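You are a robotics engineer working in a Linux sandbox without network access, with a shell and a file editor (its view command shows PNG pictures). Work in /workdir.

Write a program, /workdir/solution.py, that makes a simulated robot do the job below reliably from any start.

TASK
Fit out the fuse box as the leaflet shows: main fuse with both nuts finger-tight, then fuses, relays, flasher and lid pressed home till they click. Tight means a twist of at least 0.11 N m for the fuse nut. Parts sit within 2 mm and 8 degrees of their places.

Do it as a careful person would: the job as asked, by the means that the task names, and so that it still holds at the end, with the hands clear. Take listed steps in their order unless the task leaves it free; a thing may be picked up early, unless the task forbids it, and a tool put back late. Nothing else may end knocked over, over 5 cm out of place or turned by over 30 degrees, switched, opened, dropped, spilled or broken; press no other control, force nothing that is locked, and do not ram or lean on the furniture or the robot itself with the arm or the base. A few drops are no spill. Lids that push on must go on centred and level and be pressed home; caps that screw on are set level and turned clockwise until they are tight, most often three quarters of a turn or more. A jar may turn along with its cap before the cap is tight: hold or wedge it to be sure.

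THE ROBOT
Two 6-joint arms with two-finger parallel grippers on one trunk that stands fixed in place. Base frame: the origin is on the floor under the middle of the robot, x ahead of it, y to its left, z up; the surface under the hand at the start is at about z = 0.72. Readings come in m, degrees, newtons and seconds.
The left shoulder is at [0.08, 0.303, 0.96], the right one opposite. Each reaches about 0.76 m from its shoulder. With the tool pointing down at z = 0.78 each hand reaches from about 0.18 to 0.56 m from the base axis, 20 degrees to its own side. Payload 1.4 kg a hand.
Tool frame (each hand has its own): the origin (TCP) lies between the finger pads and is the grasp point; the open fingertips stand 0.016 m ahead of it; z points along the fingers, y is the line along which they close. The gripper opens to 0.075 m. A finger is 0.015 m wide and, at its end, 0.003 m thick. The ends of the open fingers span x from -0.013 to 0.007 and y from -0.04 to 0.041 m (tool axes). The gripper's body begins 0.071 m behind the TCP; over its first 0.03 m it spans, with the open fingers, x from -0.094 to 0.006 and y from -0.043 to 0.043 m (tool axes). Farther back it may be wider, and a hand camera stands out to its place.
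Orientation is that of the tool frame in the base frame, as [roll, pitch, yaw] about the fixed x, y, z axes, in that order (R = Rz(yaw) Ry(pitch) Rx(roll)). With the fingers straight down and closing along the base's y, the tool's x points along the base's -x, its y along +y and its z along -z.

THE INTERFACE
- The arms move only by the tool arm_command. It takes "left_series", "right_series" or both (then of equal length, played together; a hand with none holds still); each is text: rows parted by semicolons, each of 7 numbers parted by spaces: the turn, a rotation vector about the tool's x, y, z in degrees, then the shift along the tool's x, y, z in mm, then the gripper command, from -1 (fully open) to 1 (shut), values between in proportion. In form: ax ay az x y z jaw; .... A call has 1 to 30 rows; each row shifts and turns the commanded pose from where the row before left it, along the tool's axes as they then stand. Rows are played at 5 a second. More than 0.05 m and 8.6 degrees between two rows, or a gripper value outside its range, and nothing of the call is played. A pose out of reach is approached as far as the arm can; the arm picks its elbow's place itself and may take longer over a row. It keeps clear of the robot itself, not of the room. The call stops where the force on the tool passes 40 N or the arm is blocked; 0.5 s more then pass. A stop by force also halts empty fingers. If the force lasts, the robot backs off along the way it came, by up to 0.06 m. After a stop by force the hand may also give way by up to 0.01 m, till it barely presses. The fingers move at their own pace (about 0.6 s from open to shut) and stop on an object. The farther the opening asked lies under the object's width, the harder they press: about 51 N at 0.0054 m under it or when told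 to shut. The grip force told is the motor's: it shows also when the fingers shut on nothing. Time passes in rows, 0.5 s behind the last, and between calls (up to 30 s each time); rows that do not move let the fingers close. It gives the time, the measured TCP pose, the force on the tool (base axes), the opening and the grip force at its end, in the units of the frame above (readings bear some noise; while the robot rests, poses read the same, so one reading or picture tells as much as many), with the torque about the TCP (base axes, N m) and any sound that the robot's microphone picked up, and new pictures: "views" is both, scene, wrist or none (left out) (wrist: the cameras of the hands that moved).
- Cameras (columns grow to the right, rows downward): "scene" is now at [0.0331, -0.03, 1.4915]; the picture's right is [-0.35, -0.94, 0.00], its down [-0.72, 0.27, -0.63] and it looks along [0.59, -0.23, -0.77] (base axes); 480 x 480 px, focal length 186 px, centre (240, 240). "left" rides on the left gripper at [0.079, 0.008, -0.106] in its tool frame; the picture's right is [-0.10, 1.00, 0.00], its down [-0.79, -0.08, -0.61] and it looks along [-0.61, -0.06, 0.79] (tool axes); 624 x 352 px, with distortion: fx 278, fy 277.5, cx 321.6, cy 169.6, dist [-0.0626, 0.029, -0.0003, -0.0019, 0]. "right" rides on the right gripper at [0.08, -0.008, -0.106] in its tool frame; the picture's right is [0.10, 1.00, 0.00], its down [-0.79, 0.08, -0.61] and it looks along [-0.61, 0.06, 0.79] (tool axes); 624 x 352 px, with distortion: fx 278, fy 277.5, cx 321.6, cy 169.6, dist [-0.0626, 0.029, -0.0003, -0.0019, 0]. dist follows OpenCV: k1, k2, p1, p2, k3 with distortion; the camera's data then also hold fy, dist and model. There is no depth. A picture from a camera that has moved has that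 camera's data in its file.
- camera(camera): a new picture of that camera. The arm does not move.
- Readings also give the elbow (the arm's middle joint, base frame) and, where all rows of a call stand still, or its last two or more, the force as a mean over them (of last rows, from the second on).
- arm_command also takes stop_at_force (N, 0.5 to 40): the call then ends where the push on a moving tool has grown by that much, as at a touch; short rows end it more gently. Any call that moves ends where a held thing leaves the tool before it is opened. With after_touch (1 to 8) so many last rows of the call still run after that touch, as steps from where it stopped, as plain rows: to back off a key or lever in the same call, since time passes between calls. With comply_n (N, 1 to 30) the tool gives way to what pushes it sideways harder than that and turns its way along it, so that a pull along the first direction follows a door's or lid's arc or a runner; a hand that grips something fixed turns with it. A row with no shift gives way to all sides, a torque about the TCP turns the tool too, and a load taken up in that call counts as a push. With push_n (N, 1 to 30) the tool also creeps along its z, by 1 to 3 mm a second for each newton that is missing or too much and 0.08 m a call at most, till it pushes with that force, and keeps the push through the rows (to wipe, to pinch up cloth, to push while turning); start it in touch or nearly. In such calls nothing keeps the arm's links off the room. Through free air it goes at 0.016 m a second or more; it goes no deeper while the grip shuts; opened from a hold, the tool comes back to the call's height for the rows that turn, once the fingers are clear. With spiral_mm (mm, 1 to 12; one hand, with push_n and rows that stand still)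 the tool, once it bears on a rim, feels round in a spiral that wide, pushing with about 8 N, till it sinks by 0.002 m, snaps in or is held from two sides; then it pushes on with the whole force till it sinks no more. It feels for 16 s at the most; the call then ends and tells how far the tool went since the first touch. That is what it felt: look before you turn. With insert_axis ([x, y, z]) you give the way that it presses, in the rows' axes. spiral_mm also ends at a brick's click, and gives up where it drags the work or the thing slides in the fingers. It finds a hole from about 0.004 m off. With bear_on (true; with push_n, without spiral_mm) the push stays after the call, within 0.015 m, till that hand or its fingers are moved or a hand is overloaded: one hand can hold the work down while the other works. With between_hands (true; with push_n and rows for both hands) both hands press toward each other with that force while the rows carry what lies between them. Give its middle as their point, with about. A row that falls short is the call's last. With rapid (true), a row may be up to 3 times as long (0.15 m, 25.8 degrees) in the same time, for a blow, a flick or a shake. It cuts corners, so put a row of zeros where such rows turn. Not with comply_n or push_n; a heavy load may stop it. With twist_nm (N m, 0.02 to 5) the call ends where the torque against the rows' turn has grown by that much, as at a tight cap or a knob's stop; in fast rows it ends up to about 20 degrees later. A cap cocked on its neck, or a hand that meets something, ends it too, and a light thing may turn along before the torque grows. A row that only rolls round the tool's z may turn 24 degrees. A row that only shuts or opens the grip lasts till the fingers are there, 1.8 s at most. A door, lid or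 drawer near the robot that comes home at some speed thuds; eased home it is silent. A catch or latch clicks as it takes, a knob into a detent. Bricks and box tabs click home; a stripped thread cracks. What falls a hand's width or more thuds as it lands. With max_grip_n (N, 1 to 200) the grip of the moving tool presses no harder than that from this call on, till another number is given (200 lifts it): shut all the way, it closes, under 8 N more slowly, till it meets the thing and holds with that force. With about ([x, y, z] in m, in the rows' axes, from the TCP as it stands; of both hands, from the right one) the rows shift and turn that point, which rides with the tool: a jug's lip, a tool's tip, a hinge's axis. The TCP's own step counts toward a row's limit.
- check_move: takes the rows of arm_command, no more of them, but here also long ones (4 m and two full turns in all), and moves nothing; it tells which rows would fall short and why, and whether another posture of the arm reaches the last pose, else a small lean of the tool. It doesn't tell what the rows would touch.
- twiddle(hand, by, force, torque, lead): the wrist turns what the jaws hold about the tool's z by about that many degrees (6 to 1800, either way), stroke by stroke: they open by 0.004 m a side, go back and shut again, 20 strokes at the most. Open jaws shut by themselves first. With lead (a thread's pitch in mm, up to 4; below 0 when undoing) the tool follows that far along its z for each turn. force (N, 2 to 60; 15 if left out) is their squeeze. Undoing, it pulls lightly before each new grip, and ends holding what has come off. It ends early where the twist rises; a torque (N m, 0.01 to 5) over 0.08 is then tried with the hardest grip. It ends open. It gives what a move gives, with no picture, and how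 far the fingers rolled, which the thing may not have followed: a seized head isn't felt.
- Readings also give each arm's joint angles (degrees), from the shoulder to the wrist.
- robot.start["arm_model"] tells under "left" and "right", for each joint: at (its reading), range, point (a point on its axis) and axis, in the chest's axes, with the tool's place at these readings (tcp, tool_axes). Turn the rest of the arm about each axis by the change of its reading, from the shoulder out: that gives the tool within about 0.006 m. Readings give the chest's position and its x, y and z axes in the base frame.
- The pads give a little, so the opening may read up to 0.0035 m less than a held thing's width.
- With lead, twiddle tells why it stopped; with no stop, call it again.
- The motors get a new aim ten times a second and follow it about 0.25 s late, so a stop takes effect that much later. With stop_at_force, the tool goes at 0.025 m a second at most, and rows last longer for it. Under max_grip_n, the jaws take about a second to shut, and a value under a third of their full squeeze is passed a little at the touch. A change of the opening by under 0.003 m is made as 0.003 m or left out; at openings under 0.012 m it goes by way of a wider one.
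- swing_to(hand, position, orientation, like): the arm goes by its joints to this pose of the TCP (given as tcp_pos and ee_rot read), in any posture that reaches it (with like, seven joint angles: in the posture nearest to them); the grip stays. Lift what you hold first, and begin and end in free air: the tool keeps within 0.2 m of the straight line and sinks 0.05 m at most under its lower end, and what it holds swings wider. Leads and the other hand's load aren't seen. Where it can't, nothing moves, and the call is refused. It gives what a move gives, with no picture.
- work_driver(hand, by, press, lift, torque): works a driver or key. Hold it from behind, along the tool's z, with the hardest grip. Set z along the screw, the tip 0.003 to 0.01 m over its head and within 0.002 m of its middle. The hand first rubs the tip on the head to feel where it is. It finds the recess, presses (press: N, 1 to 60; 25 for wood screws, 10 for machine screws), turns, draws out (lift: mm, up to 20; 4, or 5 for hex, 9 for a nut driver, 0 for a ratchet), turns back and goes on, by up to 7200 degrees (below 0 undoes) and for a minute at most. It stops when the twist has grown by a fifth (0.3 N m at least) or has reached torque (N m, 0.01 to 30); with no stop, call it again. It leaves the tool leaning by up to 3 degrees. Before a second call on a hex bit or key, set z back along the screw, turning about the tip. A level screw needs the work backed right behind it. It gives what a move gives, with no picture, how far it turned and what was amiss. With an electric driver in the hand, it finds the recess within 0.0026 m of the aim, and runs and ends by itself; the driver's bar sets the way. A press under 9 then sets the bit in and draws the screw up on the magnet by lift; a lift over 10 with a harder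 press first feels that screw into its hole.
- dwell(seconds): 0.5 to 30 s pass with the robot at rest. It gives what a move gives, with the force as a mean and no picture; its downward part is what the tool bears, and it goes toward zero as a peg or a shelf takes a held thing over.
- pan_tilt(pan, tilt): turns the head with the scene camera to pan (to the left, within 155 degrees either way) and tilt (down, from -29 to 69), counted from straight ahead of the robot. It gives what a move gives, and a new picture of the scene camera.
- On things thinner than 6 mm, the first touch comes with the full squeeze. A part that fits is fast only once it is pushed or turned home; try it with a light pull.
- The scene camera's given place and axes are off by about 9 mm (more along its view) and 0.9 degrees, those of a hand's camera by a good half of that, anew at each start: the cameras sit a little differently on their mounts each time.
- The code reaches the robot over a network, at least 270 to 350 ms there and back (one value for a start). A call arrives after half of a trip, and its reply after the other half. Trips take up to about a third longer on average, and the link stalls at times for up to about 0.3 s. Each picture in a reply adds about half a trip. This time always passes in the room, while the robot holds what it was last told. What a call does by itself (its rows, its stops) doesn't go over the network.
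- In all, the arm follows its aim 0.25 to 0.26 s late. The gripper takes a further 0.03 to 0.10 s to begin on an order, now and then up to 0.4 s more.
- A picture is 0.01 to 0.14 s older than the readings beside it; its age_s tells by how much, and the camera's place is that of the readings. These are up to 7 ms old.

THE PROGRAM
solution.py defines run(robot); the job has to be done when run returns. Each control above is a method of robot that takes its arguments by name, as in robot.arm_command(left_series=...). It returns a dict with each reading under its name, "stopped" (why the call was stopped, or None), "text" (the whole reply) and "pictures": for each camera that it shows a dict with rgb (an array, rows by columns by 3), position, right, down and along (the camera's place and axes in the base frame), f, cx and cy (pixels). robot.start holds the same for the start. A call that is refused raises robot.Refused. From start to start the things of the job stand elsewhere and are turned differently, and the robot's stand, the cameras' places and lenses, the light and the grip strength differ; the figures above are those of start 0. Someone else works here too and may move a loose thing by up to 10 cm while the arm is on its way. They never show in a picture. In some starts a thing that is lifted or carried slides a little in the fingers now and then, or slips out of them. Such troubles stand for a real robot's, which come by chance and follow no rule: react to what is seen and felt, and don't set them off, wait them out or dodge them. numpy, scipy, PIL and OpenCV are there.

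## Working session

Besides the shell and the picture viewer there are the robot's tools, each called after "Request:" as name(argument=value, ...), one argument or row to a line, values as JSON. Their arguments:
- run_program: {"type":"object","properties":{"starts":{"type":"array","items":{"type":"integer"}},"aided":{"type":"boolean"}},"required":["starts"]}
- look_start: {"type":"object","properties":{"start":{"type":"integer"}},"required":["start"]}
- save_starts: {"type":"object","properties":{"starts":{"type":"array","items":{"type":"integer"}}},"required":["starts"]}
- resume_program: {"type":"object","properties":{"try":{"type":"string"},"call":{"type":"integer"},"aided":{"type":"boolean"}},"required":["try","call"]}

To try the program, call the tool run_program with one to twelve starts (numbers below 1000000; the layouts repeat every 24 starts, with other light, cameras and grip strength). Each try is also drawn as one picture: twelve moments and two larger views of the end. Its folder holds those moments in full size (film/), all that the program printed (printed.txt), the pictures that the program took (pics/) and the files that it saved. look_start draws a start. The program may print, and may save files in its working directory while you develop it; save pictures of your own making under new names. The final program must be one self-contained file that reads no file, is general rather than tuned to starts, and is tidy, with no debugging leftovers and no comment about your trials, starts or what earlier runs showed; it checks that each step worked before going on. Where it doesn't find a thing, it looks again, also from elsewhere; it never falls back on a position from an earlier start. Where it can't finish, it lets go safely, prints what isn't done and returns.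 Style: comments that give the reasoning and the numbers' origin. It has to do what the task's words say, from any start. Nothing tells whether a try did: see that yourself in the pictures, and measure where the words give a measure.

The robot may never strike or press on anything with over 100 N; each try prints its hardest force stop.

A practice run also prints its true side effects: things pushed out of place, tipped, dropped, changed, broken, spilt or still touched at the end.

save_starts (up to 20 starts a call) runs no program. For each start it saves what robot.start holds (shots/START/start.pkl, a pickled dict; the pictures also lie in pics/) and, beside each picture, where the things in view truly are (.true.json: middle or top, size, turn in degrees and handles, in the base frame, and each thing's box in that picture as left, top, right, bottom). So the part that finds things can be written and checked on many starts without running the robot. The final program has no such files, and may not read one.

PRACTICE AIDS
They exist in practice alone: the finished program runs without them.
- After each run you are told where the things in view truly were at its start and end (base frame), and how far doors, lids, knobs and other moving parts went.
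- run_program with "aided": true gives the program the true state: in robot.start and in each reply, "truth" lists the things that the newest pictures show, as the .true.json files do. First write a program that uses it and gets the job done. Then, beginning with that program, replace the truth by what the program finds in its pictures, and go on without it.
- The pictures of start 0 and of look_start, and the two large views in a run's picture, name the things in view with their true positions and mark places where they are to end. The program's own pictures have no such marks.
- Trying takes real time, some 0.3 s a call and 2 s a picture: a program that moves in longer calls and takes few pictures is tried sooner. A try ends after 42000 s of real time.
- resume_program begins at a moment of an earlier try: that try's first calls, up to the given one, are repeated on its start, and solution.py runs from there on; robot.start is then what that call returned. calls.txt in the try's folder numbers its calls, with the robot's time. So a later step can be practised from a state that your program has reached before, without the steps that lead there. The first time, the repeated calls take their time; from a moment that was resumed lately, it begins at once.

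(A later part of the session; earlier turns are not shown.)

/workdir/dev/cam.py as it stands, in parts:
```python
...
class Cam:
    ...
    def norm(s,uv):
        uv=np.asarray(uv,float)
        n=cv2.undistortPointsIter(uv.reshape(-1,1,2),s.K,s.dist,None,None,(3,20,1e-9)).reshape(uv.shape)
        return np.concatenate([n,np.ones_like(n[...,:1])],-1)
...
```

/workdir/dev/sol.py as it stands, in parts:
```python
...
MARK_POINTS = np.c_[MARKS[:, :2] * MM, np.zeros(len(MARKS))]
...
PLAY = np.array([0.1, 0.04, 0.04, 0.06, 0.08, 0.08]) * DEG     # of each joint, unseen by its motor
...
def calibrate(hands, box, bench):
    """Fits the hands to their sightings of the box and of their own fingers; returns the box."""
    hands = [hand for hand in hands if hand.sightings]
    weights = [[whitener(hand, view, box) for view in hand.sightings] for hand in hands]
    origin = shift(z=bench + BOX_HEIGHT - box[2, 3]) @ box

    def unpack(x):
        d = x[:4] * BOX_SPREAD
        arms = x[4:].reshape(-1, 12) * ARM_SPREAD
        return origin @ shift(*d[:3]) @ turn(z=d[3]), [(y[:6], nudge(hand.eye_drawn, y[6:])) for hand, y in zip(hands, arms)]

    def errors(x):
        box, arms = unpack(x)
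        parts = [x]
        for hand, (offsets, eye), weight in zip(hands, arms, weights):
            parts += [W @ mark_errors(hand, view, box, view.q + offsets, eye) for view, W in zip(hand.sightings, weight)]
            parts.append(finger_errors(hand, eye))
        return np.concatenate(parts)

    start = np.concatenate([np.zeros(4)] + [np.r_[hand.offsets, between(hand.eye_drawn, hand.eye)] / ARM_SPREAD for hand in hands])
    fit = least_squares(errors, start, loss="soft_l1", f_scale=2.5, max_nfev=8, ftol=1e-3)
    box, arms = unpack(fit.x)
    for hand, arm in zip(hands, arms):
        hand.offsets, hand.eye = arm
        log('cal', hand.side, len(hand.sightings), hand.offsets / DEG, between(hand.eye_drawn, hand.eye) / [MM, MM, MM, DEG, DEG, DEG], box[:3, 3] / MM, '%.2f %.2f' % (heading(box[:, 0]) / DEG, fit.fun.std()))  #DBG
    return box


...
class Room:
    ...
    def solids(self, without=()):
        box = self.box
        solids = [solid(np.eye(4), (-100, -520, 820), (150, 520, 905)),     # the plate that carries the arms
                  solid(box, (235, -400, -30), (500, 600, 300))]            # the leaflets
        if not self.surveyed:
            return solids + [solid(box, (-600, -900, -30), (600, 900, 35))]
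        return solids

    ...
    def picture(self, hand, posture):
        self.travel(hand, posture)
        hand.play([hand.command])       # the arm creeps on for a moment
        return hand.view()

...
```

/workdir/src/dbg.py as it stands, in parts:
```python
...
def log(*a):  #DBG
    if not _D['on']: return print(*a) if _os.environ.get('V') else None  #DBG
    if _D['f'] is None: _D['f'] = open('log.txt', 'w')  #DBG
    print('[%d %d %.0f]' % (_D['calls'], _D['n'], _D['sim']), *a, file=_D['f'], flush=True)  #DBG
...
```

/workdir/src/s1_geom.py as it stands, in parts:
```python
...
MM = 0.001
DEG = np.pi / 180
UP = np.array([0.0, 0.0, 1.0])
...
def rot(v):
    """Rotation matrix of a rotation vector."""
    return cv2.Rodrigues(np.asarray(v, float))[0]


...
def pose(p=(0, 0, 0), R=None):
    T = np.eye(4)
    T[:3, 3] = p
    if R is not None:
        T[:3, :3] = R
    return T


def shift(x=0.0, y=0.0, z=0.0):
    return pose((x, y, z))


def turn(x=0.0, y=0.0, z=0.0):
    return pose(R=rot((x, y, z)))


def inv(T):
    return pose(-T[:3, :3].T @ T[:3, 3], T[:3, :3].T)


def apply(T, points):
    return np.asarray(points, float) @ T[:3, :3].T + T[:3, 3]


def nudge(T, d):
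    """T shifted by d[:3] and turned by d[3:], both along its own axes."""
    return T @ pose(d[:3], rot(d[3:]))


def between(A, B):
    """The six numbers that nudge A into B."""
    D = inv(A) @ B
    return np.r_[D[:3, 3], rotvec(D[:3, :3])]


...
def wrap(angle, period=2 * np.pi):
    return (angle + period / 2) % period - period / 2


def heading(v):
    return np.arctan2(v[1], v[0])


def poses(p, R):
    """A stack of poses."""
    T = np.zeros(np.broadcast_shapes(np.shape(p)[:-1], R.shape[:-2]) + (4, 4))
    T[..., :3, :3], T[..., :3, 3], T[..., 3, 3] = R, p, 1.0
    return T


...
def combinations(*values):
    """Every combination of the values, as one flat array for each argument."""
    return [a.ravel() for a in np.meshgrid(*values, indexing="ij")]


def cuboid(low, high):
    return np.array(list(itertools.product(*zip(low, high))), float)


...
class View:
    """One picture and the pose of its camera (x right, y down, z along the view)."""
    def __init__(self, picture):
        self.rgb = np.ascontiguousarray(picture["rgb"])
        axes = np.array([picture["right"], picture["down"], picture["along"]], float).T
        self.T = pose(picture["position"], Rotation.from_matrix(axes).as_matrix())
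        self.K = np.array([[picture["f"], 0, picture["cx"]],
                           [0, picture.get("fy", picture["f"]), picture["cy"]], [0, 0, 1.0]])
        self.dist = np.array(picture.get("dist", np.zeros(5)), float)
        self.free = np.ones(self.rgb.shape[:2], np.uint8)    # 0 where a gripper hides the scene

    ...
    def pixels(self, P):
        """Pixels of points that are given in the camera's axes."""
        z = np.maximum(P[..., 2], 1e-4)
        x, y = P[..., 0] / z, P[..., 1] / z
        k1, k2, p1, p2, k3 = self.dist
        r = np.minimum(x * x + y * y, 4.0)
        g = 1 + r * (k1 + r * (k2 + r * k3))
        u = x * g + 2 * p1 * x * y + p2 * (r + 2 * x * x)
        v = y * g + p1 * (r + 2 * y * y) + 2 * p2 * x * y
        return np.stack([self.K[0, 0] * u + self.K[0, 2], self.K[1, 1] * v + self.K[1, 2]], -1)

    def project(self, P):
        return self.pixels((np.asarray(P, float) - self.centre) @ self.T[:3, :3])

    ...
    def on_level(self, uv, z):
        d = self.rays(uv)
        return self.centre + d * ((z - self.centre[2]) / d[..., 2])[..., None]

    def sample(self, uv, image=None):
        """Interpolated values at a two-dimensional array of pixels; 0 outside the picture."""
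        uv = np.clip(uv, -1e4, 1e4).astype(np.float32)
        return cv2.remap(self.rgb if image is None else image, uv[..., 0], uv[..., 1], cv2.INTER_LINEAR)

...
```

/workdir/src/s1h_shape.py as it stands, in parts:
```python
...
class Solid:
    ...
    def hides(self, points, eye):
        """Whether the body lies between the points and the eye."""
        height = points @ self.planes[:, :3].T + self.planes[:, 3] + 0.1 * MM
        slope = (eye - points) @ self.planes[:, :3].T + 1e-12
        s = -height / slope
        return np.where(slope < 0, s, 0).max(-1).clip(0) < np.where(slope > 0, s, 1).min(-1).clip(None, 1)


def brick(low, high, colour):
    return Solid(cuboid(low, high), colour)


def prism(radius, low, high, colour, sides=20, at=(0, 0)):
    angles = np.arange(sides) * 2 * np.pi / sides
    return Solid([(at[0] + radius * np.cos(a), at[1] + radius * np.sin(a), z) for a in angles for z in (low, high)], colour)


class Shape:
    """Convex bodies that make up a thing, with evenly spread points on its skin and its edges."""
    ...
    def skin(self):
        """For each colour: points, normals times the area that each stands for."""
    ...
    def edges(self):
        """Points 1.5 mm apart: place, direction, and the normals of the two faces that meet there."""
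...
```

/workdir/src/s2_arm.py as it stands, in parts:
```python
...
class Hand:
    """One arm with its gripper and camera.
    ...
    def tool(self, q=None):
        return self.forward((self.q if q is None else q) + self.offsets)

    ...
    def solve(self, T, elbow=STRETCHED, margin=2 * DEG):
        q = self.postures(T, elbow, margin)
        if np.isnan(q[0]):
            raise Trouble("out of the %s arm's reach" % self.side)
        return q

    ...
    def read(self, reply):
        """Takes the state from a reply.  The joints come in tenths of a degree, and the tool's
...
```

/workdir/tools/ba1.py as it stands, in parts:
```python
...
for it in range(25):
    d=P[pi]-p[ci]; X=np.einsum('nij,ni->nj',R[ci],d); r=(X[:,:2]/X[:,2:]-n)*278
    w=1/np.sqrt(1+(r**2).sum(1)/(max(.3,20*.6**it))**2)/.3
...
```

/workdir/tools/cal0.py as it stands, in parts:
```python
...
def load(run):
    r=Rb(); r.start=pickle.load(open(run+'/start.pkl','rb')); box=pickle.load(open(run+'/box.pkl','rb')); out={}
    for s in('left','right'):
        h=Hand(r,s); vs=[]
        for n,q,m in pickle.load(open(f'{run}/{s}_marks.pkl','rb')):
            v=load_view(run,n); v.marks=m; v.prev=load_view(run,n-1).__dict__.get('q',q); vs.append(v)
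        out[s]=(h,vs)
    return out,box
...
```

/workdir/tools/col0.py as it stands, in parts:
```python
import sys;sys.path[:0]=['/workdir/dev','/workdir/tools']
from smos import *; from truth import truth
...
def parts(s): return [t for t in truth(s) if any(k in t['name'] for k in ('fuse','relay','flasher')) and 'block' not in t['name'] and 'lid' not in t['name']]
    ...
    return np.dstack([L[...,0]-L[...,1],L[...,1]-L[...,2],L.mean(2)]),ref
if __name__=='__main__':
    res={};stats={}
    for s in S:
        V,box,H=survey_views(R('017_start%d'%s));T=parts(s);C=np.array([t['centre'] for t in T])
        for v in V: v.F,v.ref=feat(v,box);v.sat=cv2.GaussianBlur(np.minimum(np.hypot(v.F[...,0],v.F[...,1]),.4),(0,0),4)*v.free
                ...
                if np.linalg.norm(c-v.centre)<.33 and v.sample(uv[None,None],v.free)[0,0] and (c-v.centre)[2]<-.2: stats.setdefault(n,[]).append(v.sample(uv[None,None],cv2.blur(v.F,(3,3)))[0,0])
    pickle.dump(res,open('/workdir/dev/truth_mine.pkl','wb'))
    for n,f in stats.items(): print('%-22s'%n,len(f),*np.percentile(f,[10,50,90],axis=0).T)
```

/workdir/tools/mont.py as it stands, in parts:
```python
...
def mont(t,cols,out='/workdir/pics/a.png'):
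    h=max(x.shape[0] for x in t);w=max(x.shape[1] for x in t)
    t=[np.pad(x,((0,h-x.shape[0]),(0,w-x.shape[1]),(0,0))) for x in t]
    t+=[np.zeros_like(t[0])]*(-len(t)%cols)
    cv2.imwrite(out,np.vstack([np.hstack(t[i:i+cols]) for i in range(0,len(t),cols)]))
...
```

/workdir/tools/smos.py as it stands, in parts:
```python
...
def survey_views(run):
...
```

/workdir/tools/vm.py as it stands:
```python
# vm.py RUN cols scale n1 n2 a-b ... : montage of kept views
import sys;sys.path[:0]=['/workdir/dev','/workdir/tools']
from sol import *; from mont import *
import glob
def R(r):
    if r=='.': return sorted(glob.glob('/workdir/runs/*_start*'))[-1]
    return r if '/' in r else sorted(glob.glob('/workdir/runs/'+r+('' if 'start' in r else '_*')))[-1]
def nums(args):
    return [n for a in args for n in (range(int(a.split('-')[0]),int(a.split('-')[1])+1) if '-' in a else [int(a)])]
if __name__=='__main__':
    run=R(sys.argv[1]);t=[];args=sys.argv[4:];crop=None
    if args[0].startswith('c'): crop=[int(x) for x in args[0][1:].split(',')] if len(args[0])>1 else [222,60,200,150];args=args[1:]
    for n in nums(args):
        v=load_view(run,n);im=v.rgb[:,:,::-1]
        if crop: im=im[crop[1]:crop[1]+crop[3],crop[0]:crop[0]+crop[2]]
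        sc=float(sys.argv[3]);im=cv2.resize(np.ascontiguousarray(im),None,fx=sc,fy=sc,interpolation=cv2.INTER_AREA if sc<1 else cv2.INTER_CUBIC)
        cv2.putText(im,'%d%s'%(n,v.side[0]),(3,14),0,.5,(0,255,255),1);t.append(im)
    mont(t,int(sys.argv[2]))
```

```bash
cd /workdir && cat > src/s3k_kinds.py <<'EOF'


# ---------------------------------------------------------------- the parts
# A part's frame has its origin in the middle of its body; when it is fitted, its axes are the box's.

class Kind:
    """A sort of part.  `ups` are the directions that can point up when it lies on the bench."""

    def __init__(self, name, size, ups, *solids):
        self.name, self.half, self.ups, self.shape = name, np.array(size) * MM / 2, np.array(ups, float), Shape(*solids)
        self.colour = solids[0].colour

    def resting(self, up, x, y, yaw, level):
        """Poses on a level surface; `yaw` is the heading of the head, or else of the part's x."""
        ahead = np.eye(3)[0 if up[2] else 2]
        R = Rotation.from_rotvec(np.multiply.outer(yaw, UP)).as_matrix() @ np.array([ahead, np.cross(up, ahead), up])
        return poses(np.stack(np.broadcast_arrays(x, y, level - (self.shape.corners @ up).min()), -1), R)


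def centred(size, colour, at=(0, 0, 0)):
    return brick(np.array(at) - np.array(size) / 2, np.array(at) + np.array(size) / 2, colour)


X, Y, Z = np.eye(3)


def blade(colour):
    size = (19.1, 5.1, 12.3)
    return Kind("blade", size, [Y, X, -Z], centred(size, colour),
                *[centred((5.2, 0.7, 6.5), "neutral", (x, 0, -9.4)) for x in (-4.65, 4.65)])


def cartridge(colour):
    size = (12, 14, 22)
    return Kind("cartridge", size, [X, Y, Z], centred(size, colour))


def relay(colour):
    size = (28, 28, 25)
    return Kind("relay", size, [Y, -Z, Z], centred(size, colour), centred((0.8, 6.3, 11), "warm", (8.4, 0, -18)),
                *[centred((6.3, 0.8, 11), "warm", (x, y, -18)) for x, y in ((0, 8.4), (0, -8.4), (-8.0, 0))])


FLASHER = Kind("flasher", (28, 28, 26), [Y, -Z], prism(14, -13, 13, "neutral"),
               *[centred((6.3, 0.8, 11), "warm", (0, y, -18.5)) for y in (-5, 5)])
NUT = Kind("nut", (15, 13, 10), [Z, Y], prism(7.5, -5, 5, "neutral", 6))
MAIN_FUSE = Kind("main", (18, 26, 12), [Z, -Z, X], centred((18, 26, 12), "neutral"),
                 *[centred((16, 21, 1.5), "warm", (0, y, -5.25)) for y in (-23.5, 23.5)])
EOF
cat > src/s4v_vision.py <<'EOF'


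# ---------------------------------------------------------------- finding things in pictures
# Colours are told as logarithms against the bench's own colour, which cancels the light and the
# camera's cast: red over green, green over blue, brightness.

PALETTE = {"red": [(0.94, -0.02, -0.4), (0.6, -0.07, -0.1)], "pink": [(0.37, -0.32, 0.25)],
           "blue": [(-0.67, -0.62, -0.15), (-0.46, -0.63, -0.25)], "green": [(-0.77, 0.35, -0.25), (-0.5, 0.18, 0.0)],
           "yellow": [(0.08, 0.99, 0.0), (0.04, 0.62, 0.1)], "warm": [(0.12, 0.2, 0.1), (0.3, 0.25, -0.1), (0.1, 0.35, -0.2)],
           "neutral": [(-0.07, -0.17, -0.8), (-0.07, -0.17, -0.3), (-0.07, -0.16, 0.2)],
           "bench": [(0.0, 0.0, 0.1), (0.0, 0.0, -0.45)], "flange": [(-0.31, -0.27, -0.6)]}
BRIGHTNESS_WEIGHT = 0.12        # shadows change brightness eight times as much as they change hue


def classify(view, bench_pixels):
    """For each colour, a map from -1 (surely not) to 1 (surely so); 0 where nothing is seen."""
    logs = np.log(cv2.GaussianBlur(view.rgb, (0, 0), 0.6).astype(np.float32) + 8)
    logs -= np.median(logs[bench_pixels][::7], 0)
    view.shade = logs.mean(2)
    planes = logs[..., 0] - logs[..., 1], logs[..., 1] - logs[..., 2], view.shade
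    distances = np.sqrt([np.min([(planes[0] - a) ** 2 + (planes[1] - b) ** 2 + (BRIGHTNESS_WEIGHT * (planes[2] - c)) ** 2
                                 for a, b, c in samples], 0) for samples in PALETTE.values()])
    best, second = np.partition(distances, 1, axis=0)[:2]
    view.colours = {}
    for name, own in zip(list(PALETTE)[:-2], distances):
        rival = np.where(own == best, second, best)
        view.colours[name] = (np.clip(2.5 * (rival - own) / (rival + own), -1, 1) * view.free * 127).astype(np.int16)


def coverage(shape, T, views):
    """For the poses T: the shape's area in the pictures that has its colours, and that has not."""
    right, wrong = np.zeros((2, len(T)))
    low, high = shape.solids[0].corners.min(0), shape.solids[0].corners.max(0)
    for view in views:
        M = (inv(view.T) @ T).astype(np.float32)
        towards = -np.einsum("nij,ni->nj", M[:, :3, :3], M[:, :3, 3])
        towards /= np.linalg.norm(towards, axis=1, keepdims=True)
        for colour, (points, normals) in shape.skin.items():
            area = (towards @ normals.T).clip(0)
            some = area.any(0)
            points, area = points[some], area[:, some]
            if colour != shape.solids[0].colour:        # pins may lie behind the body
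                ends = (np.array([low, high], np.float32)[:, None, None] - points) / (towards[:, None] + 1e-9)
                area *= ends.min(0).max(-1).clip(0) > ends.max(0).min(-1)
            if len(points):
                match = area * view.sample(view.pixels(points @ M[:, :3, :3].transpose(0, 2, 1) + M[:, None, :3, 3]), view.colours[colour])
                right += match.clip(0).sum(1)
                wrong -= match.clip(None, 0).sum(1)
    return right / 127 / len(views), wrong / 127 / len(views)


def overlap(shape, T, views):
    """How well a pose accounts for a patch of colour, from 0 to 1 (intersection over union)."""
    size = 1 + min(0.5, 10 * MM / (shape.high - shape.low).max())
    (right, wider), (wrong, _) = coverage(shape, np.array([T, T @ np.diag([size, size, size, 1])]), views)
    return right / (max(right, wider * size ** 2) + wrong + 1e-9)


def evolve(score, T, spread, rounds=5, count=100):
    """Random search for the pose that scores best, from the poses T, along the base's axes."""
    random = np.random.default_rng(0)
    values = score(T)
    for k in range(rounds):
        best = np.argsort(-values)[:6]
        d = random.normal(size=(count, 6)) * spread * 0.62 ** k
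        parents = T[best[np.arange(count) % len(best)]]
        children = poses(parents[:, :3, 3] + d[:, :3], Rotation.from_rotvec(d[:, 3:]).as_matrix() @ parents[:, :3, :3])
        T, values = np.concatenate([T[best], children]), np.r_[values[best], score(children)]
    return T[values.argmax()], values.max()


def visible_edges(shape, T, view, covers):
    """The shape's edge points that the view shows, their directions, and weights: an outline is
    seen more surely than a crease."""
    points, directions, one, two = shape.edges
    eye = apply(inv(T), view.centre)
    front = [((eye - points) * n).sum(1) > 0 for n in (one, two)]
    weights = np.where(front[0] != front[1], 1.0, 0.4 * (front[0] & ((one * two).sum(1) < 0.7)))
    keep = np.flatnonzero(weights)
    for solid, S in [(solid, T) for solid in shape.solids] + list(covers):
        keep = keep[~solid.hides(apply(inv(S) @ T, points[keep]), apply(inv(S), view.centre))]
    if len(keep):
        keep = keep[view.sample(view.project(apply(T, points[keep]))[None], view.free)[0] > 0]
    return points[keep], directions[keep], weights[keep]


def edge_profiles(view, T, points, directions, offsets):
    """The pictures' contrast across the edges, at the given offsets in pixels."""
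    uv = view.project(apply(T, points))
    along = view.project(apply(T, points + 0.1 * MM * directions)) - uv
    along /= np.linalg.norm(along, axis=1, keepdims=True) + 1e-12
    across = along[:, ::-1] * (1, -1)
    if not hasattr(view, "tone"):
        view.tone = np.sqrt(view.rgb.astype(np.float32) + 4)
    line = uv[:, None] + across[:, None] * offsets[:, None]
    step = sum(view.sample(line + (k * along + 0.6 * side * across)[:, None], view.tone) * side for k in (-1, 0, 1) for side in (-1, 1))
    return uv, across, np.linalg.norm(step, axis=2) / 3


def fit_edges(shape, T, views, spread, axes=np.eye(3), covers=(), reach=3.0):
    """Draws a pose onto the edges in the pictures.  `spread` tells how far it may be off, along and
    about `axes`.  Returns the pose and the mean contrast along the edges."""
    F = pose(T[:3, 3], axes)
    offsets = np.arange(-2.5 * reach, 2.5 * reach + 0.1, 0.5)

    def place(x):
        return F @ pose(x[:3] * spread[:3], rot(x[3:] * spread[3:])) @ inv(F) @ T

    x, contrast = np.zeros(6), 0.0
    for widths in (reach * np.array([1, 1, 0.7, 0.7]), np.array([1.4, 1.4, 1.0, 1.0, 1.0])):
        here, rows = place(x), []
        for view in views:
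            points, directions, weights = visible_edges(shape, here, view, covers)
            if len(points):
                uv, across, profiles = edge_profiles(view, here, points, directions, offsets)
                J = [((view.project(apply(place(x + 0.01 * e), points)) - uv) * across).sum(1) * 100 for e in np.eye(6)]
                rows.append(np.c_[np.transpose(J), weights, profiles])
        if not rows:
            return T, 0.0
        J, weights, profiles = np.hsplit(np.vstack(rows), [6, 7])
        start, weights = x.copy(), weights[:, 0]
        for width in np.repeat(widths, 2):
            gap = offsets - (J @ (x - start))[:, None]
            pull = profiles ** 3 * np.exp(-0.5 * (gap / width) ** 2)
            strength = np.cbrt(pull.max(1))
            w = weights * np.minimum(strength / (np.median(strength) + 1e-9), 1) ** 2 / width ** 2
            error = (pull * gap).sum(1) / (pull.sum(1) + 1e-12)
            x += np.linalg.solve(J.T * w @ J + np.eye(6), J.T @ (w * error) - x)
        contrast = np.average(np.minimum(strength, 1.5), weights=weights)
    return place(x), contrast
EOF
cat >> src/dbg.py <<'EOF'
def draw(v, shapes, centre=None, size=60, zoom=4, text=''):  #DBG
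    c = v.project(shapes[0][1][:3, 3] if centre is None else centre)  #DBG
    im = cv2.warpAffine(v.rgb[:, :, ::-1], np.array([[zoom, 0, zoom * (size / 2 - c[0])], [0, zoom, zoom * (size / 2 - c[1])]]), (int(size * zoom),) * 2, flags=cv2.INTER_CUBIC)  #DBG
    im = np.ascontiguousarray(np.clip(im * float(np.clip(150 / (np.percentile(im, 80) + 1), 1, 2.2)), 0, 255).astype(np.uint8))  #DBG
    for k, (shape, T) in enumerate(shapes):  #DBG
        for p in (v.project(apply(T, visible_edges(shape, T, v, ())[0])) - c + size / 2) * zoom:  #DBG
            cv2.circle(im, tuple(int(x) for x in np.clip(p, -1e4, 1e4) * 8), 6, [(255, 255, 0), (255, 0, 255), (0, 255, 0)][k % 3], -1, cv2.LINE_AA, 3)  #DBG
    cv2.putText(im, text, (3, 13), 0, .42, (0, 255, 255), 1); return im  #DBG
EOF
python3 - <<'EOF'
import re
s=open('/workdir/src/s1_geom.py').read()
s=s.replace('''        self.K = np.array([[picture["f"], 0, picture["cx"]],
                           [0, picture.get("fy", picture["f"]), picture["cy"]], [0, 0, 1.0]])''','''        self.K = np.array([[picture["f"], 0, picture["cx"]],
                           [0, picture.get("fy", picture["f"]), picture["cy"]], [0, 0, 1.0]])''')
s=s.replace('''        k1, k2, p1, p2, k3 = self.dist
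''','''        k1, k2, p1, p2, k3 = self.dist.tolist()
        (fx, _, cx), (_, fy, cy), _ = self.K.tolist()
''').replace("return np.stack([self.K[0, 0] * u + self.K[0, 2], self.K[1, 1] * v + self.K[1, 2]], -1)","return np.stack([fx * u + cx, fy * v + cy], -1)")
open('/workdir/src/s1_geom.py','w').write(s)
EOF
tools/build; cat > tools/vis0.py <<'EOF'
import sys;sys.path[:0]=['/workdir/dev','/workdir/tools']
from col0 import *
import time
TM=pickle.load(open('/workdir/dev/truth_mine.pkl','rb'))
KK={'ten':blade('red'),'fifteen':blade('blue'),'twenty':blade('yellow'),'thirty':blade('green'),'five':blade('warm'),'horn':relay('neutral'),'pump':relay('neutral'),'fan':relay('blue'),'flasher':FLASHER,'fuse':NUT,'main':MAIN_FUSE,'pink':cartridge('pink'),'green':cartridge('green')}
def prep(v,box):
    m=v.free.copy();v.free=np.zeros_like(m)+1
    uv=np.stack(np.meshgrid(np.arange(0,624,4.),np.arange(0,352,4.)),-1);P=apply(inv(box),v.on_level(uv,.72))
    ok=(np.abs(P[...,0]+.03)<.23)&(np.abs(P[...,1]+.1)<.42)&~((np.abs(P[...,0])<.1)&(np.abs(P[...,1]+.12)<.26))
    v.free=m;classify(v,(cv2.resize(ok.astype(np.uint8),(624,352))*m)>0)
def best_views(V,c,n=3):
    o=[]
    for v in V:
        if v.sample(v.project(c+cuboid([-.012]*3,[.012]*3))[None],v.free).min()>0 and (c-v.centre)@v.T[:3,2]>0: o.append((np.linalg.norm(c-v.centre)**2/(v.centre-c)[2],v.n,v))
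    return [x[2] for x in sorted(o,key=lambda x:x[:2])[:n]]
if __name__=='__main__':
  t=[]
  for s in map(int,sys.argv[1:]):
    V,box,H=survey_views(R('017_start%d'%s));t0=time.time()
    for v in V: prep(v,box)
    print('prep',time.time()-t0)
    for th,c in zip(parts(s),TM[s]):
        vs=best_views(V,c);n=th['name'].split()[0]
        if n=='cartridge': n='pink' if vs[0].sample(vs[0].project(c)[None,None],vs[0].colours['pink'])[0,0]>0 else 'green'
        k=KK[n];t0=time.time()
        x,y,yaw=combinations([-.003,.003],[-.003,.003],np.arange(0,360,15)*DEG)
        T,sc=evolve(lambda T:np.subtract(*coverage(k.shape,T,vs)),k.resting(k.ups[0],c[0]+x,c[1]+y,yaw,.72),np.array([2*MM,2*MM,0,0,0,8*DEG]))
        t1=time.time();T2,con=fit_edges(k.shape,T,vs,np.array([2*MM,2*MM,1*MM,.5*DEG,.5*DEG,8*DEG]));t2=time.time()
        hd=heading(T2[:3,0 if k.ups[0][2] else 2])/DEG
        print('%-8s'%n,len(vs),'%.2f %.2f con %.2f'%(overlap(k.shape,T,vs),overlap(k.shape,T2,vs),con),between(T,T2)/[MM,MM,MM,DEG,DEG,DEG],(apply(T2,(k.shape.low+k.shape.high)/2)-c)/MM,'%.0f'%wrap(hd-th['yaw'],360),'%.2f %.2f'%(t1-t0,t2-t1))
        t+=[draw(v,[(k.shape,T2)],size=60 if k.half.max()<.012 else 80,zoom=3 if k.half.max()<.012 else 2.25) for v in vs[:2]]
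  mont(t,10)
EOF
OMP_NUM_THREADS=1 python3 tools/vis0.py 19 3
```

```text
prep 0.6923985481262207
main     1 0.84 0.84 con 1.49 [ 0.84  0.61 -0.44 -0.26  0.25 -0.77] [ 6.45  6.72 -0.44] 89 0.02 0.01
ten      1 0.91 0.92 con 1.50 [ 0.11 -0.4   0.1   0.    3.49  0.08] [0.3  2.3  0.15] -1 0.00 0.01
fifteen  1 0.79 0.84 con 1.42 [ 1.17 -0.17  0.17  0.04  8.56 -0.03] [ 2.67 -4.93  0.38] -1 0.00 0.01
twenty   3 0.69 0.71 con 1.34 [-1.03 -3.66  1.72  0.21 -5.89 -0.03] [  3.79   0.22 -11.1 ] 41 0.01 0.01
ten      2 0.79 0.76 con 1.09 [ 0.04 -0.48 -0.19  0.03 -4.16 -0.02] [ 0.14 -0.17  0.07] -3 0.01 0.01
thirty   3 0.83 0.84 con 1.40 [ 0.49 -2.7  -0.43 -0.11 -0.37  0.07] [-1.41 -0.99 -2.15] -4 0.01 0.01
fifteen  3 0.67 0.67 con 1.16 [-0.2  -2.19  0.73  0.13 -1.63 -0.07] [-0.64 -0.81 -1.64] -1 0.01 0.01
five     1 0.94 0.90 con 1.46 [ 1.06 -0.4  -0.55  0.01  2.5   0.  ] [-1.74 -1.42  0.15] 1 0.00 0.01
twenty   3 0.74 0.81 con 1.37 [-2.43 -4.76 -0.38  0.08 -1.29  0.16] [ 5.22 -1.75 -4.21] -3 0.01 0.01
horn     3 0.53 0.53 con 1.37 [-0.14 -0.12 -0.31 -0.38  1.12 -0.38] [ 0.99 -4.15 -0.16] 178 0.03 0.03
fan      2 0.78 0.78 con 1.33 [-0.49 -0.61 -0.22 -0.5   2.24  0.47] [ 0.34  1.09 -0.66] 178 0.02 0.02
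pump     1 0.80 0.76 con 1.09 [ -0.64  -1.2    0.34   0.67 -12.23  -0.25] [-3.24 -8.92 -1.14] 87 0.01 0.01
flasher  1 0.73 0.71 con 1.34 [ 2.16 -1.87  0.31  0.27  5.21 -0.14] [-0.1   2.92 -1.84] -86 0.01 0.01
pink     3 0.95 0.95 con 1.31 [ 0.08  0.26 -0.3   2.02 -0.17  0.54] [-0.17 -2.87  0.08] 89 0.01 0.01
green    3 0.86 0.94 con 1.18 [-5.36 -3.82  1.81  0.26 -0.03  0.17] [ 8.75 -0.03 -5.36] -93 0.01 0.01
fuse     3 0.84 0.78 con 1.26 [-0.81  0.85 -1.14 -0.23  0.03  1.36] [ 5.87  1.71 -1.14] 128 0.01 0.01
prep 0.6305217742919922
main     3 0.76 0.77 con 1.41 [ 0.7  -0.69  1.09 -0.97  0.23  0.73] [0.82 7.37 1.09] 91 0.04 0.01
ten      1 0.93 0.90 con 1.23 [-0.36 -0.58  0.06  0.03 -2.17  0.02] [ 1.49 -2.06 -0.03] -1 0.00 0.00
fifteen  3 0.74 0.74 con 1.06 [-0.62 -1.32  0.    0.06 -2.74  0.13] [ 2.44 -0.02 -0.76] 2 0.01 0.01
twenty   3 0.63 0.65 con 0.99 [ 1.62 -2.33 -1.68 -0.04 -1.36  0.  ] [ 4.24 -1.01 -1.78] 1 0.01 0.01
ten      2 0.80 0.85 con 1.25 [ 1.05 -2.69 -0.25 -0.07  8.04  0.04] [ 1.33  2.82 -6.14] -112 0.01 0.01
thirty   3 0.90 0.88 con 1.12 [ 0.1  -0.92 -0.59  0.09  0.91 -0.07] [-1.67  1.75 -0.37] 3 0.01 0.01
fifteen  1 0.86 0.86 con 1.41 [-0.12 -0.5  -0.49 -0.02 -0.5  -0.02] [-2.44  2.64  0.05] 1 0.00 0.00
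five     3 0.85 0.88 con 1.00 [ 0.31 -1.05 -0.96 -0.01  0.87 -0.07] [ 4.69  0.26 -0.5 ] 1 0.01 0.01
twenty   1 0.75 0.73 con 1.37 [-0.77 -0.22 -0.13 -0.04 -6.04 -0.03] [-2.75  2.8   0.32] -2 0.00 0.00
horn     3 0.73 0.73 con 0.93 [-1.13  3.28  0.92  0.36 -0.23  0.58] [-4.86  2.62  3.31] 179 0.02 0.01
fan      3 0.65 0.63 con 0.67 [ 0.57 -2.91  0.1   0.6  -0.8   1.71] [ 6.93  2.29 -2.85] 151 0.03 0.02
pump     3 0.77 0.87 con 0.78 [ 2.3  -9.32 -4.1   0.98  1.3  -0.06] [ 8.63  2.87 -9.23] 179 0.02 0.02
flasher  1 0.68 0.64 con 0.65 [ -5.01  -0.84  -0.83   0.21 -10.45  -0.2 ] [ 6.61  2.85 -0.82] -106 0.01 0.00
pink     3 0.86 0.83 con 0.96 [-3.08  2.3   0.78  3.67  0.4  -0.14] [-0.3  -1.31 -3.08] -85 0.01 0.01
green    3 0.95 0.94 con 0.81 [-1.05 -0.19 -0.15  5.36 -0.15 -0.13] [ 1.79 -0.33 -1.05] -87 0.01 0.01
fuse     2 0.93 0.86 con 1.18 [ 0.81  0.12 -1.89  0.01  0.07  9.21] [ 0.58  4.24 -1.89] -120 0.00 0.00
```

View /workdir/pics/a.png

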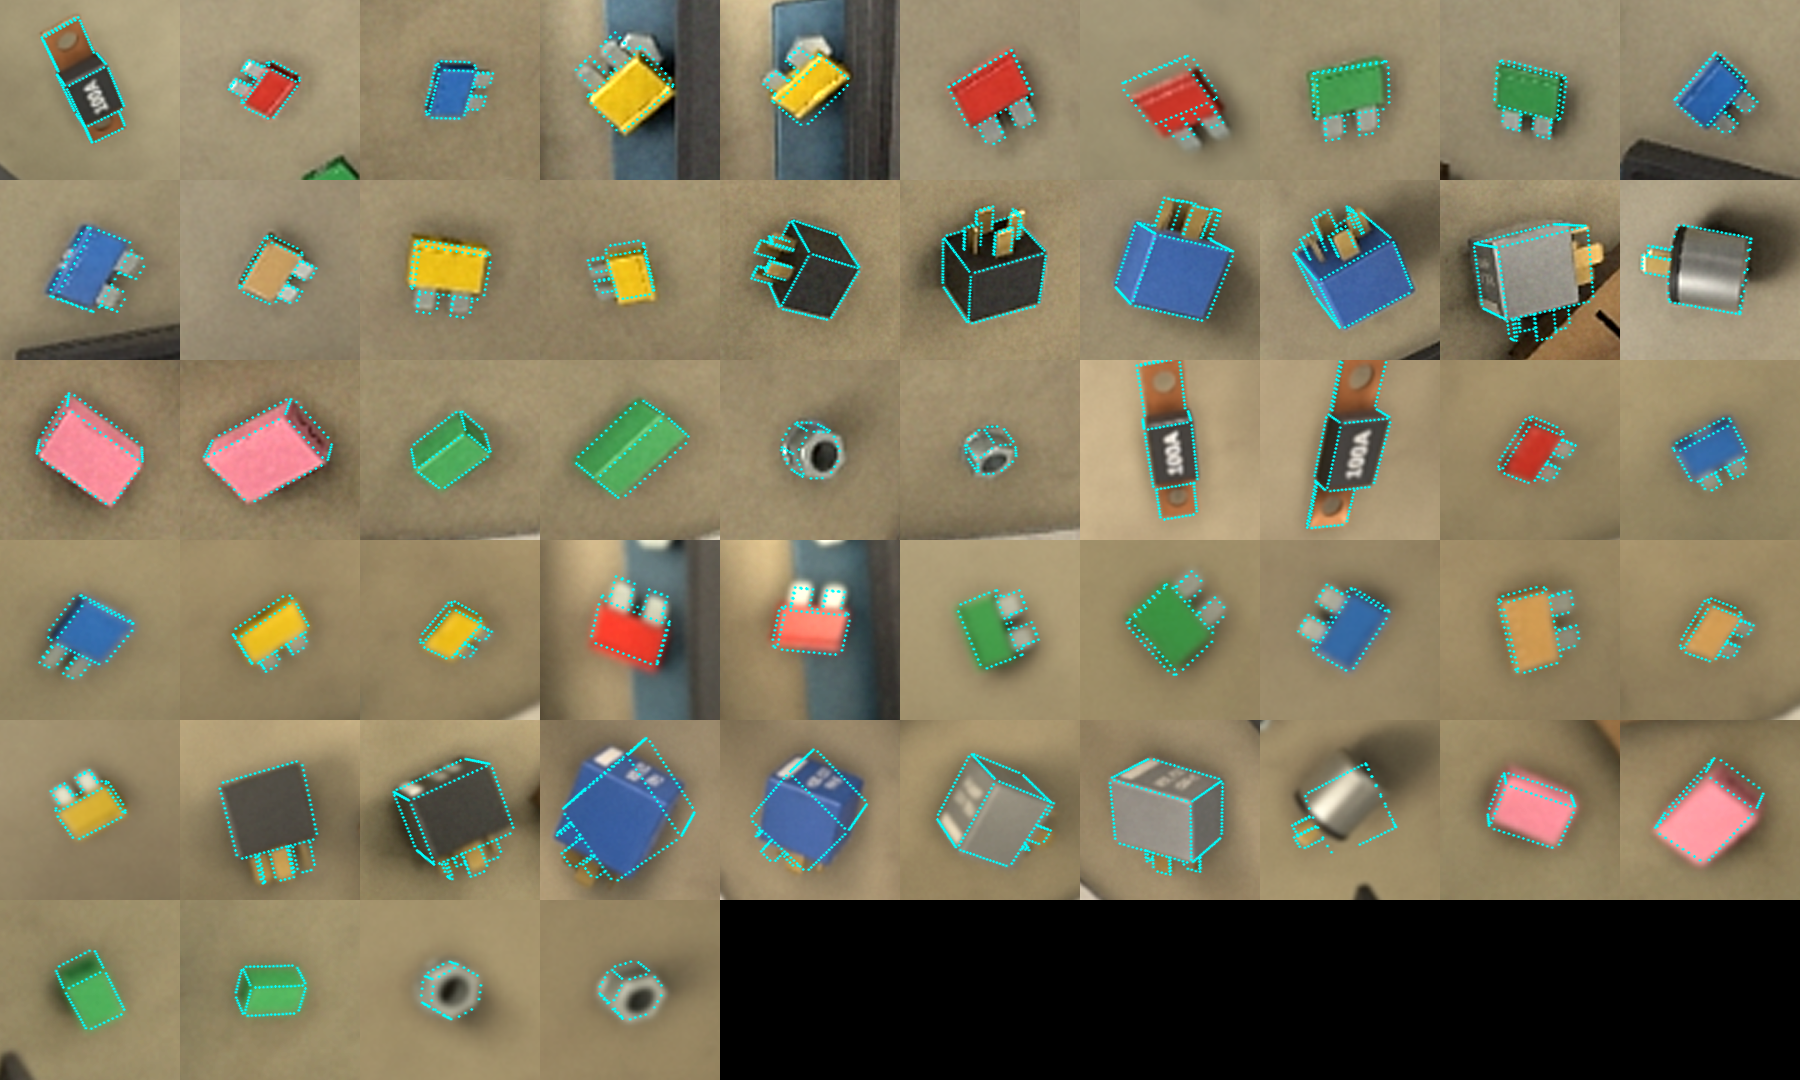

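```bash
cd /workdir && cat > tools/km0.py <<'EOF'
# measurements: (q, 3D true point, pixel) from survey views + marks
import sys;sys.path[:0]=['/workdir/dev','/workdir/tools']
from vis0 import *
D={}
for s in S:
    run=R('017_start%d'%s);V,box,H=survey_views(run);obs={'left':[],'right':[]}
    for v in V:
        prep(v,box);pts=[];uv=[]
        for th,c in zip(parts(s),TM[s]):
            n=th['name'].split()[0]
            if n not in('ten','fifteen','twenty','thirty','five') or th['tilt']!=90 or c[2]>.7235 or not best_views([v],c) or np.linalg.norm(c-v.centre)>.36: continue
            k=KK[n];x,y,yaw=combinations(*[np.arange(-.012,.013,.004)]*2,(th['yaw']+np.array([-5,5]))*DEG)
            T,sc=evolve(lambda T:np.subtract(*coverage(k.shape,T,[v])),k.resting(k.ups[0],c[0]+x,c[1]+y,yaw,.72),np.array([2*MM,2*MM,0,0,0,3*DEG]))
            T,con=fit_edges(k.shape,T,[v],np.array([2*MM,2*MM,.01*MM,.1*DEG,.1*DEG,8*DEG]))
            if overlap(k.shape,T,[v])>.72 and abs(wrap(heading(T[:3,2])/DEG-th['yaw'],360))<6:
                pts.append([*th['centre'][:2],.72255]);uv.append(v.project(apply(T,(k.shape.low+k.shape.high)/2)))
        if pts: obs[v.side].append((v.q,np.array(pts),np.array(uv)))
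    marks={k:[(q,MARK_POINTS[m[0]],m[1]) for n,q,m in pickle.load(open(run+'/%s_marks.pkl'%k,'rb'))] for k in obs}
    D[s]=dict(obs=obs,marks=marks,box=box,cal={k:(H[k].offsets,H[k].eye) for k in H},K={v.side:(v.K,v.dist) for v in V})
    print(s,[(len(o),sum(len(x[1]) for x in o)) for o in obs.values()])
pickle.dump(D,open('/workdir/dev/km.pkl','wb'))
EOF
OMP_NUM_THREADS=1 python3 tools/km0.py; python3 - <<'EOF'
import pickle,numpy as np
for s in (3,10):
    st=pickle.load(open('/workdir/runs/017_start%d/start.pkl'%s,'rb'))
    print(st['chest position'],st['chest axes']); 
    if s==3: print(st['arm_model']['right'])
EOF
```

```text
3 [(0, 0), (12, 18)]
7 [(0, 0), (8, 16)]
9 [(3, 3), (7, 10)]
10 [(1, 1), (13, 17)]
11 [(7, 11), (0, 0)]
14 [(0, 0), (12, 21)]
16 [(0, 0), (12, 21)]
18 [(3, 7), (3, 4)]
19 [(1, 2), (9, 14)]
20 [(0, 0), (14, 16)]
23 [(0, 0), (10, 16)]
[0.0, 0.0, 0.96] [[1.0, 0.0, 0.0], [0.0, 1.0, 0.0], [0.0, 0.0, 1.0]]
{'at': [9.18, 4.93, 0.0, 89.63, 84.85, 89.89, 8.84], 'range': [[-148.0, 173.0], [-88.0, 118.0], [0.0, 0.0], [2.0, 175.0], [-88.0, 88.0], [2.0, 178.0], [-118.0, 118.0]], 'point': [[0.06, -0.3, -0.0409], [0.0797, -0.2968, 0.0], [0.0797, -0.2968, 0.0], [0.1021, -0.2932, 0.263], [0.348, -0.2534, 0.3033], [0.3877, -0.247, 0.2297], [0.3491, -0.2532, 0.194]], 'axis': [[0.0, 0.0, 1.0], [-0.1595, 0.9872, 0.0], [0.0, 0.0, 0.0], [-0.1595, 0.9872, 0.0], [-0.1595, 0.9872, 0.0], [-0.9871, -0.1595, -0.0103], [0.0098, 0.0036, -0.9999]], 'slides': [False, False, False, False, False, False, False], 'tcp': [0.3063, -0.253, 0.0626], 'tool_axes': [[-0.9999, -0.0059, -0.0099], [-0.0059, 1.0, 0.0035], [0.0098, 0.0036, -0.9999]]}
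[0.0, -0.0, 0.9599] [[1.0, 0.0, 0.0], [0.0, 1.0, 0.0], [0.0, 0.0, 1.0]]
```

```bash
cd /workdir && cat > tools/km1.py <<'EOF'
import sys;sys.path[:0]=['/workdir/dev','/workdir/tools']
from vm import *
import pickle,time
D=pickle.load(open('/workdir/dev/km.pkl','rb'))
def hands(s):
    class Rb: start=pickle.load(open(R('017_start%d'%s)+'/start.pkl','rb'))
    return {k:Hand(Rb,k) for k in('left','right')}
def rots(axis,a): return Rotation.from_rotvec(a[:,None]*axis).as_matrix()
def fk(h,Q,E=None):
    "batch; E[j] = 6-vector error before joint j (in start axes about the joint's point)"
    T=np.tile(np.eye(4),(len(Q),1,1));P=[];A=[]
    for j in range(6):
        if E is not None and E[j].any(): T=T@(pose(h.points[j]+E[j,:3],rot(E[j,3:]))@pose(-h.points[j]))
        P.append(T[:,:3,:3]@h.points[j]+T[:,:3,3]);A.append(T[:,:3,:3]@h.axes[j])
        Rm=rots(h.axes[j],Q[:,j]-h.q_start[j]);T=T@poses(h.points[j]-Rm@h.points[j],Rm)
    return T@h.tool_start,np.array(P),np.array(A)
def torques(h,Q):
    T,P,A=fk(h,Q);grip=T[:,:3,:3]@[-.035,0,-.09]+T[:,:3,3]
    masses=[(2,(P[1]+P[2])/2,1.2),(3,(P[2]+P[3])/2,1.0),(4,P[4],.45),(5,P[5],.4),(6,grip,.8)]
    return np.array([sum((np.cross(c-P[j],[0,0,-9.81*m])*A[j]).sum(1) for k,c,m in masses if k>j) for j in range(6)]).T
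TERMS=dict(off=(6,np.array([.7,.7,.7,2,2,2])*DEG),eye=(6,np.r_[[4*MM]*3,[.4*DEG]*3]),sag=(5,np.array([.1,.1,.5,.5,.5])*DEG),
  scale=(6,np.full(6,.01)),base=(3,np.full(3,3*MM)),tilt=(2,np.full(2,.5*DEG)),len=(9,np.full(9,2*MM)),skew=(15,np.full(15,.4*DEG)),sin=(12,np.full(12,.5*DEG)),f=(1,np.array([.005])))
def cam(h,Q,tau,p):
    q=Q+p['off'];E=np.zeros((6,6))
    if 'sag' in p: q=q+tau*np.r_[0,p['sag']]
    if 'scale' in p: q=q+(Q-np.array([0,.8,1.2,1,1.57,0]))*p['scale']
    if 'sin' in p: q=q+np.sin(Q)*p['sin'][:6]+np.cos(Q)*p['sin'][6:]
    if 'base' in p: E[0,:3]=p['base']
    if 'tilt' in p: E[0,3:5]=p['tilt']
    if 'len' in p: E[2:5,:3]=p['len'].reshape(3,3)
    if 'skew' in p: E[1:,3:]=p['skew'].reshape(5,3)
    return fk(h,q,E)[0]@nudge(h.eye_drawn,p['eye'])
def fit(s,terms,use_truth=True,H=None):
    d=D[s];H=H or hands(s);terms=['off','eye']+terms;data={}
    for k,h in H.items():
        v=View.__new__(View);v.K,v.dist=d['K'][k];o=d['marks'][k]+d['obs'][k];Q=np.array([x[0] for x in o]);nm=len(d['marks'][k])
        idx=np.concatenate([[i]*len(x[1]) for i,x in enumerate(o)]);P=np.vstack([x[1] for x in o]);uv=np.vstack([x[2] for x in o])
        h.offsets,h.eye=d['cal'][k];W=[]
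        for q,p,_ in d['marks'][k]:
            pr=[]
            for e in np.vstack([np.zeros(6),np.diag(PLAY)]):
                v.T=h.tool(q+e)@h.eye;pr.append(v.project(apply(d['box'],p)).ravel())
            sw=np.array(pr[1:])-pr[0];W.append(np.linalg.inv(np.linalg.cholesky(sw.T@sw+.2**2*np.eye(sw.shape[1]))))
        from scipy.linalg import block_diag
        data[k]=(v,Q,torques(h,Q),idx,P,uv,idx<nm,block_diag(*W))
    n=sum(TERMS[t][0] for t in terms)
    def unpack(x):
        box=shift(z=.75-d['box'][2,3])@d['box']@shift(*x[:3]*[.03,.03,.001])@turn(z=x[3]*.1);ps={};i=4
        for k in H:
            ps[k]={}
            for t in terms: ps[k][t]=x[i:i+TERMS[t][0]]*TERMS[t][1];i+=TERMS[t][0]
        return box,ps
    def errs(x,parts=False):
        box,ps=unpack(x);out=[x];raw=[[],[]]
        for k,h in H.items():
            v,Q,tau,idx,P,uv,m,W=data[k];C=cam(h,Q,tau,ps[k])[idx];X=np.where(m[:,None],apply(box,P),P)
            Pc=np.einsum('nij,ni->nj',C[:,:3,:3],X-C[:,:3,3])
            if 'f' in ps[k]: Pc[:,2]*=1+ps[k]['f']
            e=v.pixels(Pc)-uv;out.append(W@e[m].ravel());raw[0].append(e[m]);raw[1].append(e[~m])
            if use_truth: out.append(e[~m].ravel()/.9)
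        return [np.sqrt((np.vstack(r)**2).mean()) for r in raw] if parts else np.concatenate(out)
    f=least_squares(errs,np.zeros(4+2*n),max_nfev=8,ftol=1e-3)
    return f,unpack(f.x),errs(f.x,True)
if __name__=='__main__':
    HH={s:hands(s) for s in D}
    for terms in [[],['sag'],['scale'],['sin'],['base'],['tilt'],['len'],['skew'],['f']] if len(sys.argv)<2 else [a.split(',') for a in sys.argv[1:]]:
        r=[fit(s,terms,H=HH[s]) for s in D]
        ev=np.mean([2*f.cost+np.linalg.slogdet(f.jac.T@f.jac)[1] for f,_,_ in r])
        print(terms,'evidence %.1f chi2 %.1f'%(ev,np.mean([2*f.cost for f,_,_ in r])),'px',np.mean([e for _,_,e in r],0))
        for t in ['off']+terms:
            a=np.array([ps[k][t] for _,(_,ps),_ in r for k in ps])/(MM if t in('base','len') else .01 if t in('scale','f') else DEG);print('    ',t,'mean',a.mean(0),'sd',a.std(0))
EOF
time OMP_NUM_THREADS=1 python3 tools/km1.py
```

```text
[] evidence 1451.9 chi2 1281.8 px [2.   2.79]
     off mean [-0.05  0.02  0.18  0.04  0.01 -0.04] sd [0.7  0.6  1.18 2.65 1.36 1.76]
['sag'] evidence 1120.4 chi2 925.5 px [1.35 2.31]
     off mean [-0.06 -0.65  0.09  0.1   0.01 -0.04] sd [0.68 1.11 1.01 2.54 1.36 1.79]
     sag mean [ 0.05  0.01  0.29 -0.03  0.01] sd [0.04 0.13 0.53 0.42 0.38]
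['scale'] evidence 1000.4 chi2 782.2 px [1.21 1.8 ]
     off mean [-0.12 -0.06  0.11  0.17  0.   -0.06] sd [0.66 1.1  2.09 3.08 1.36 1.79]
     scale mean [-0.11  0.37 -0.25 -0.68  0.08 -0.06] sd [1.05 0.7  0.85 0.5  0.41 0.08]
['sin'] evidence 948.4 chi2 716.3 px [1.17 1.63]
     off mean [-0.23 -0.25  0.21  0.1  -0.18 -0.06] sd [0.65 0.54 1.75 2.66 1.41 1.78]
     sin mean [ 0.04  0.24 -0.22 -0.12  0.21 -0.04  0.07  0.05  0.16  0.4  -0.04 -0.02] sd [0.76 0.6  0.57 0.49 0.53 0.08 0.67 0.72 0.56 0.78 0.27 0.08]
['base'] evidence 770.4 chi2 583.1 px [1.09 1.61]
     off mean [-0.21  0.27  0.2  -0.15 -0.03 -0.17] sd [0.41 0.3  0.47 2.57 1.35 1.91]
     base mean [ 0.01 -0.52  1.42] sd [9.31 1.87 2.4 ]
['tilt'] evidence 1207.8 chi2 1024.8 px [1.79 2.4 ]
     off mean [-0.03  0.65  0.14 -0.05 -0.2   0.12] sd [0.71 1.27 1.25 2.6  1.41 1.73]
     tilt mean [-0.02 -0.73] sd [0.38 0.66]
['len'] evidence 958.2 chi2 759.3 px [1.12 2.14]
     off mean [-0.14  0.34 -0.09  0.03 -0.02 -0.11] sd [0.57 0.34 0.42 2.49 1.38 1.82]
     len mean [ 0.63  0.01 -0.26 -0.37  0.33  0.24 -0.27 -0.35  3.45] sd [1.46 0.47 1.44 3.61 1.62 1.31 1.59 0.52 4.35]
['skew'] evidence 1216.7 chi2 1003.3 px [1.65 2.42]
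     off mean [-0.21  0.08  0.07 -0.11 -0.97 -0.12] sd [0.59 0.42 0.77 1.28 1.46 1.69]
     skew mean [-0.14 -0.12 -0.02  0.   -0.05  0.02  0.01  0.03  0.03  0.19  0.45 -0.02 -0.06 -0.5  -0.01] sd [0.54 0.24 0.24 0.33 0.25 0.44 0.18 0.1  0.33 0.72 1.88 0.36 0.78 0.42 0.07]
['f'] evidence 1451.1 chi2 1278.1 px [2.   2.79]
     off mean [-0.05  0.02  0.19  0.03  0.01 -0.04] sd [0.7  0.6  1.18 2.65 1.36 1.76]
     f mean [-0.18] sd [0.28]
real	0m15.593s
user	0m15.425s
sys	0m0.056s
```

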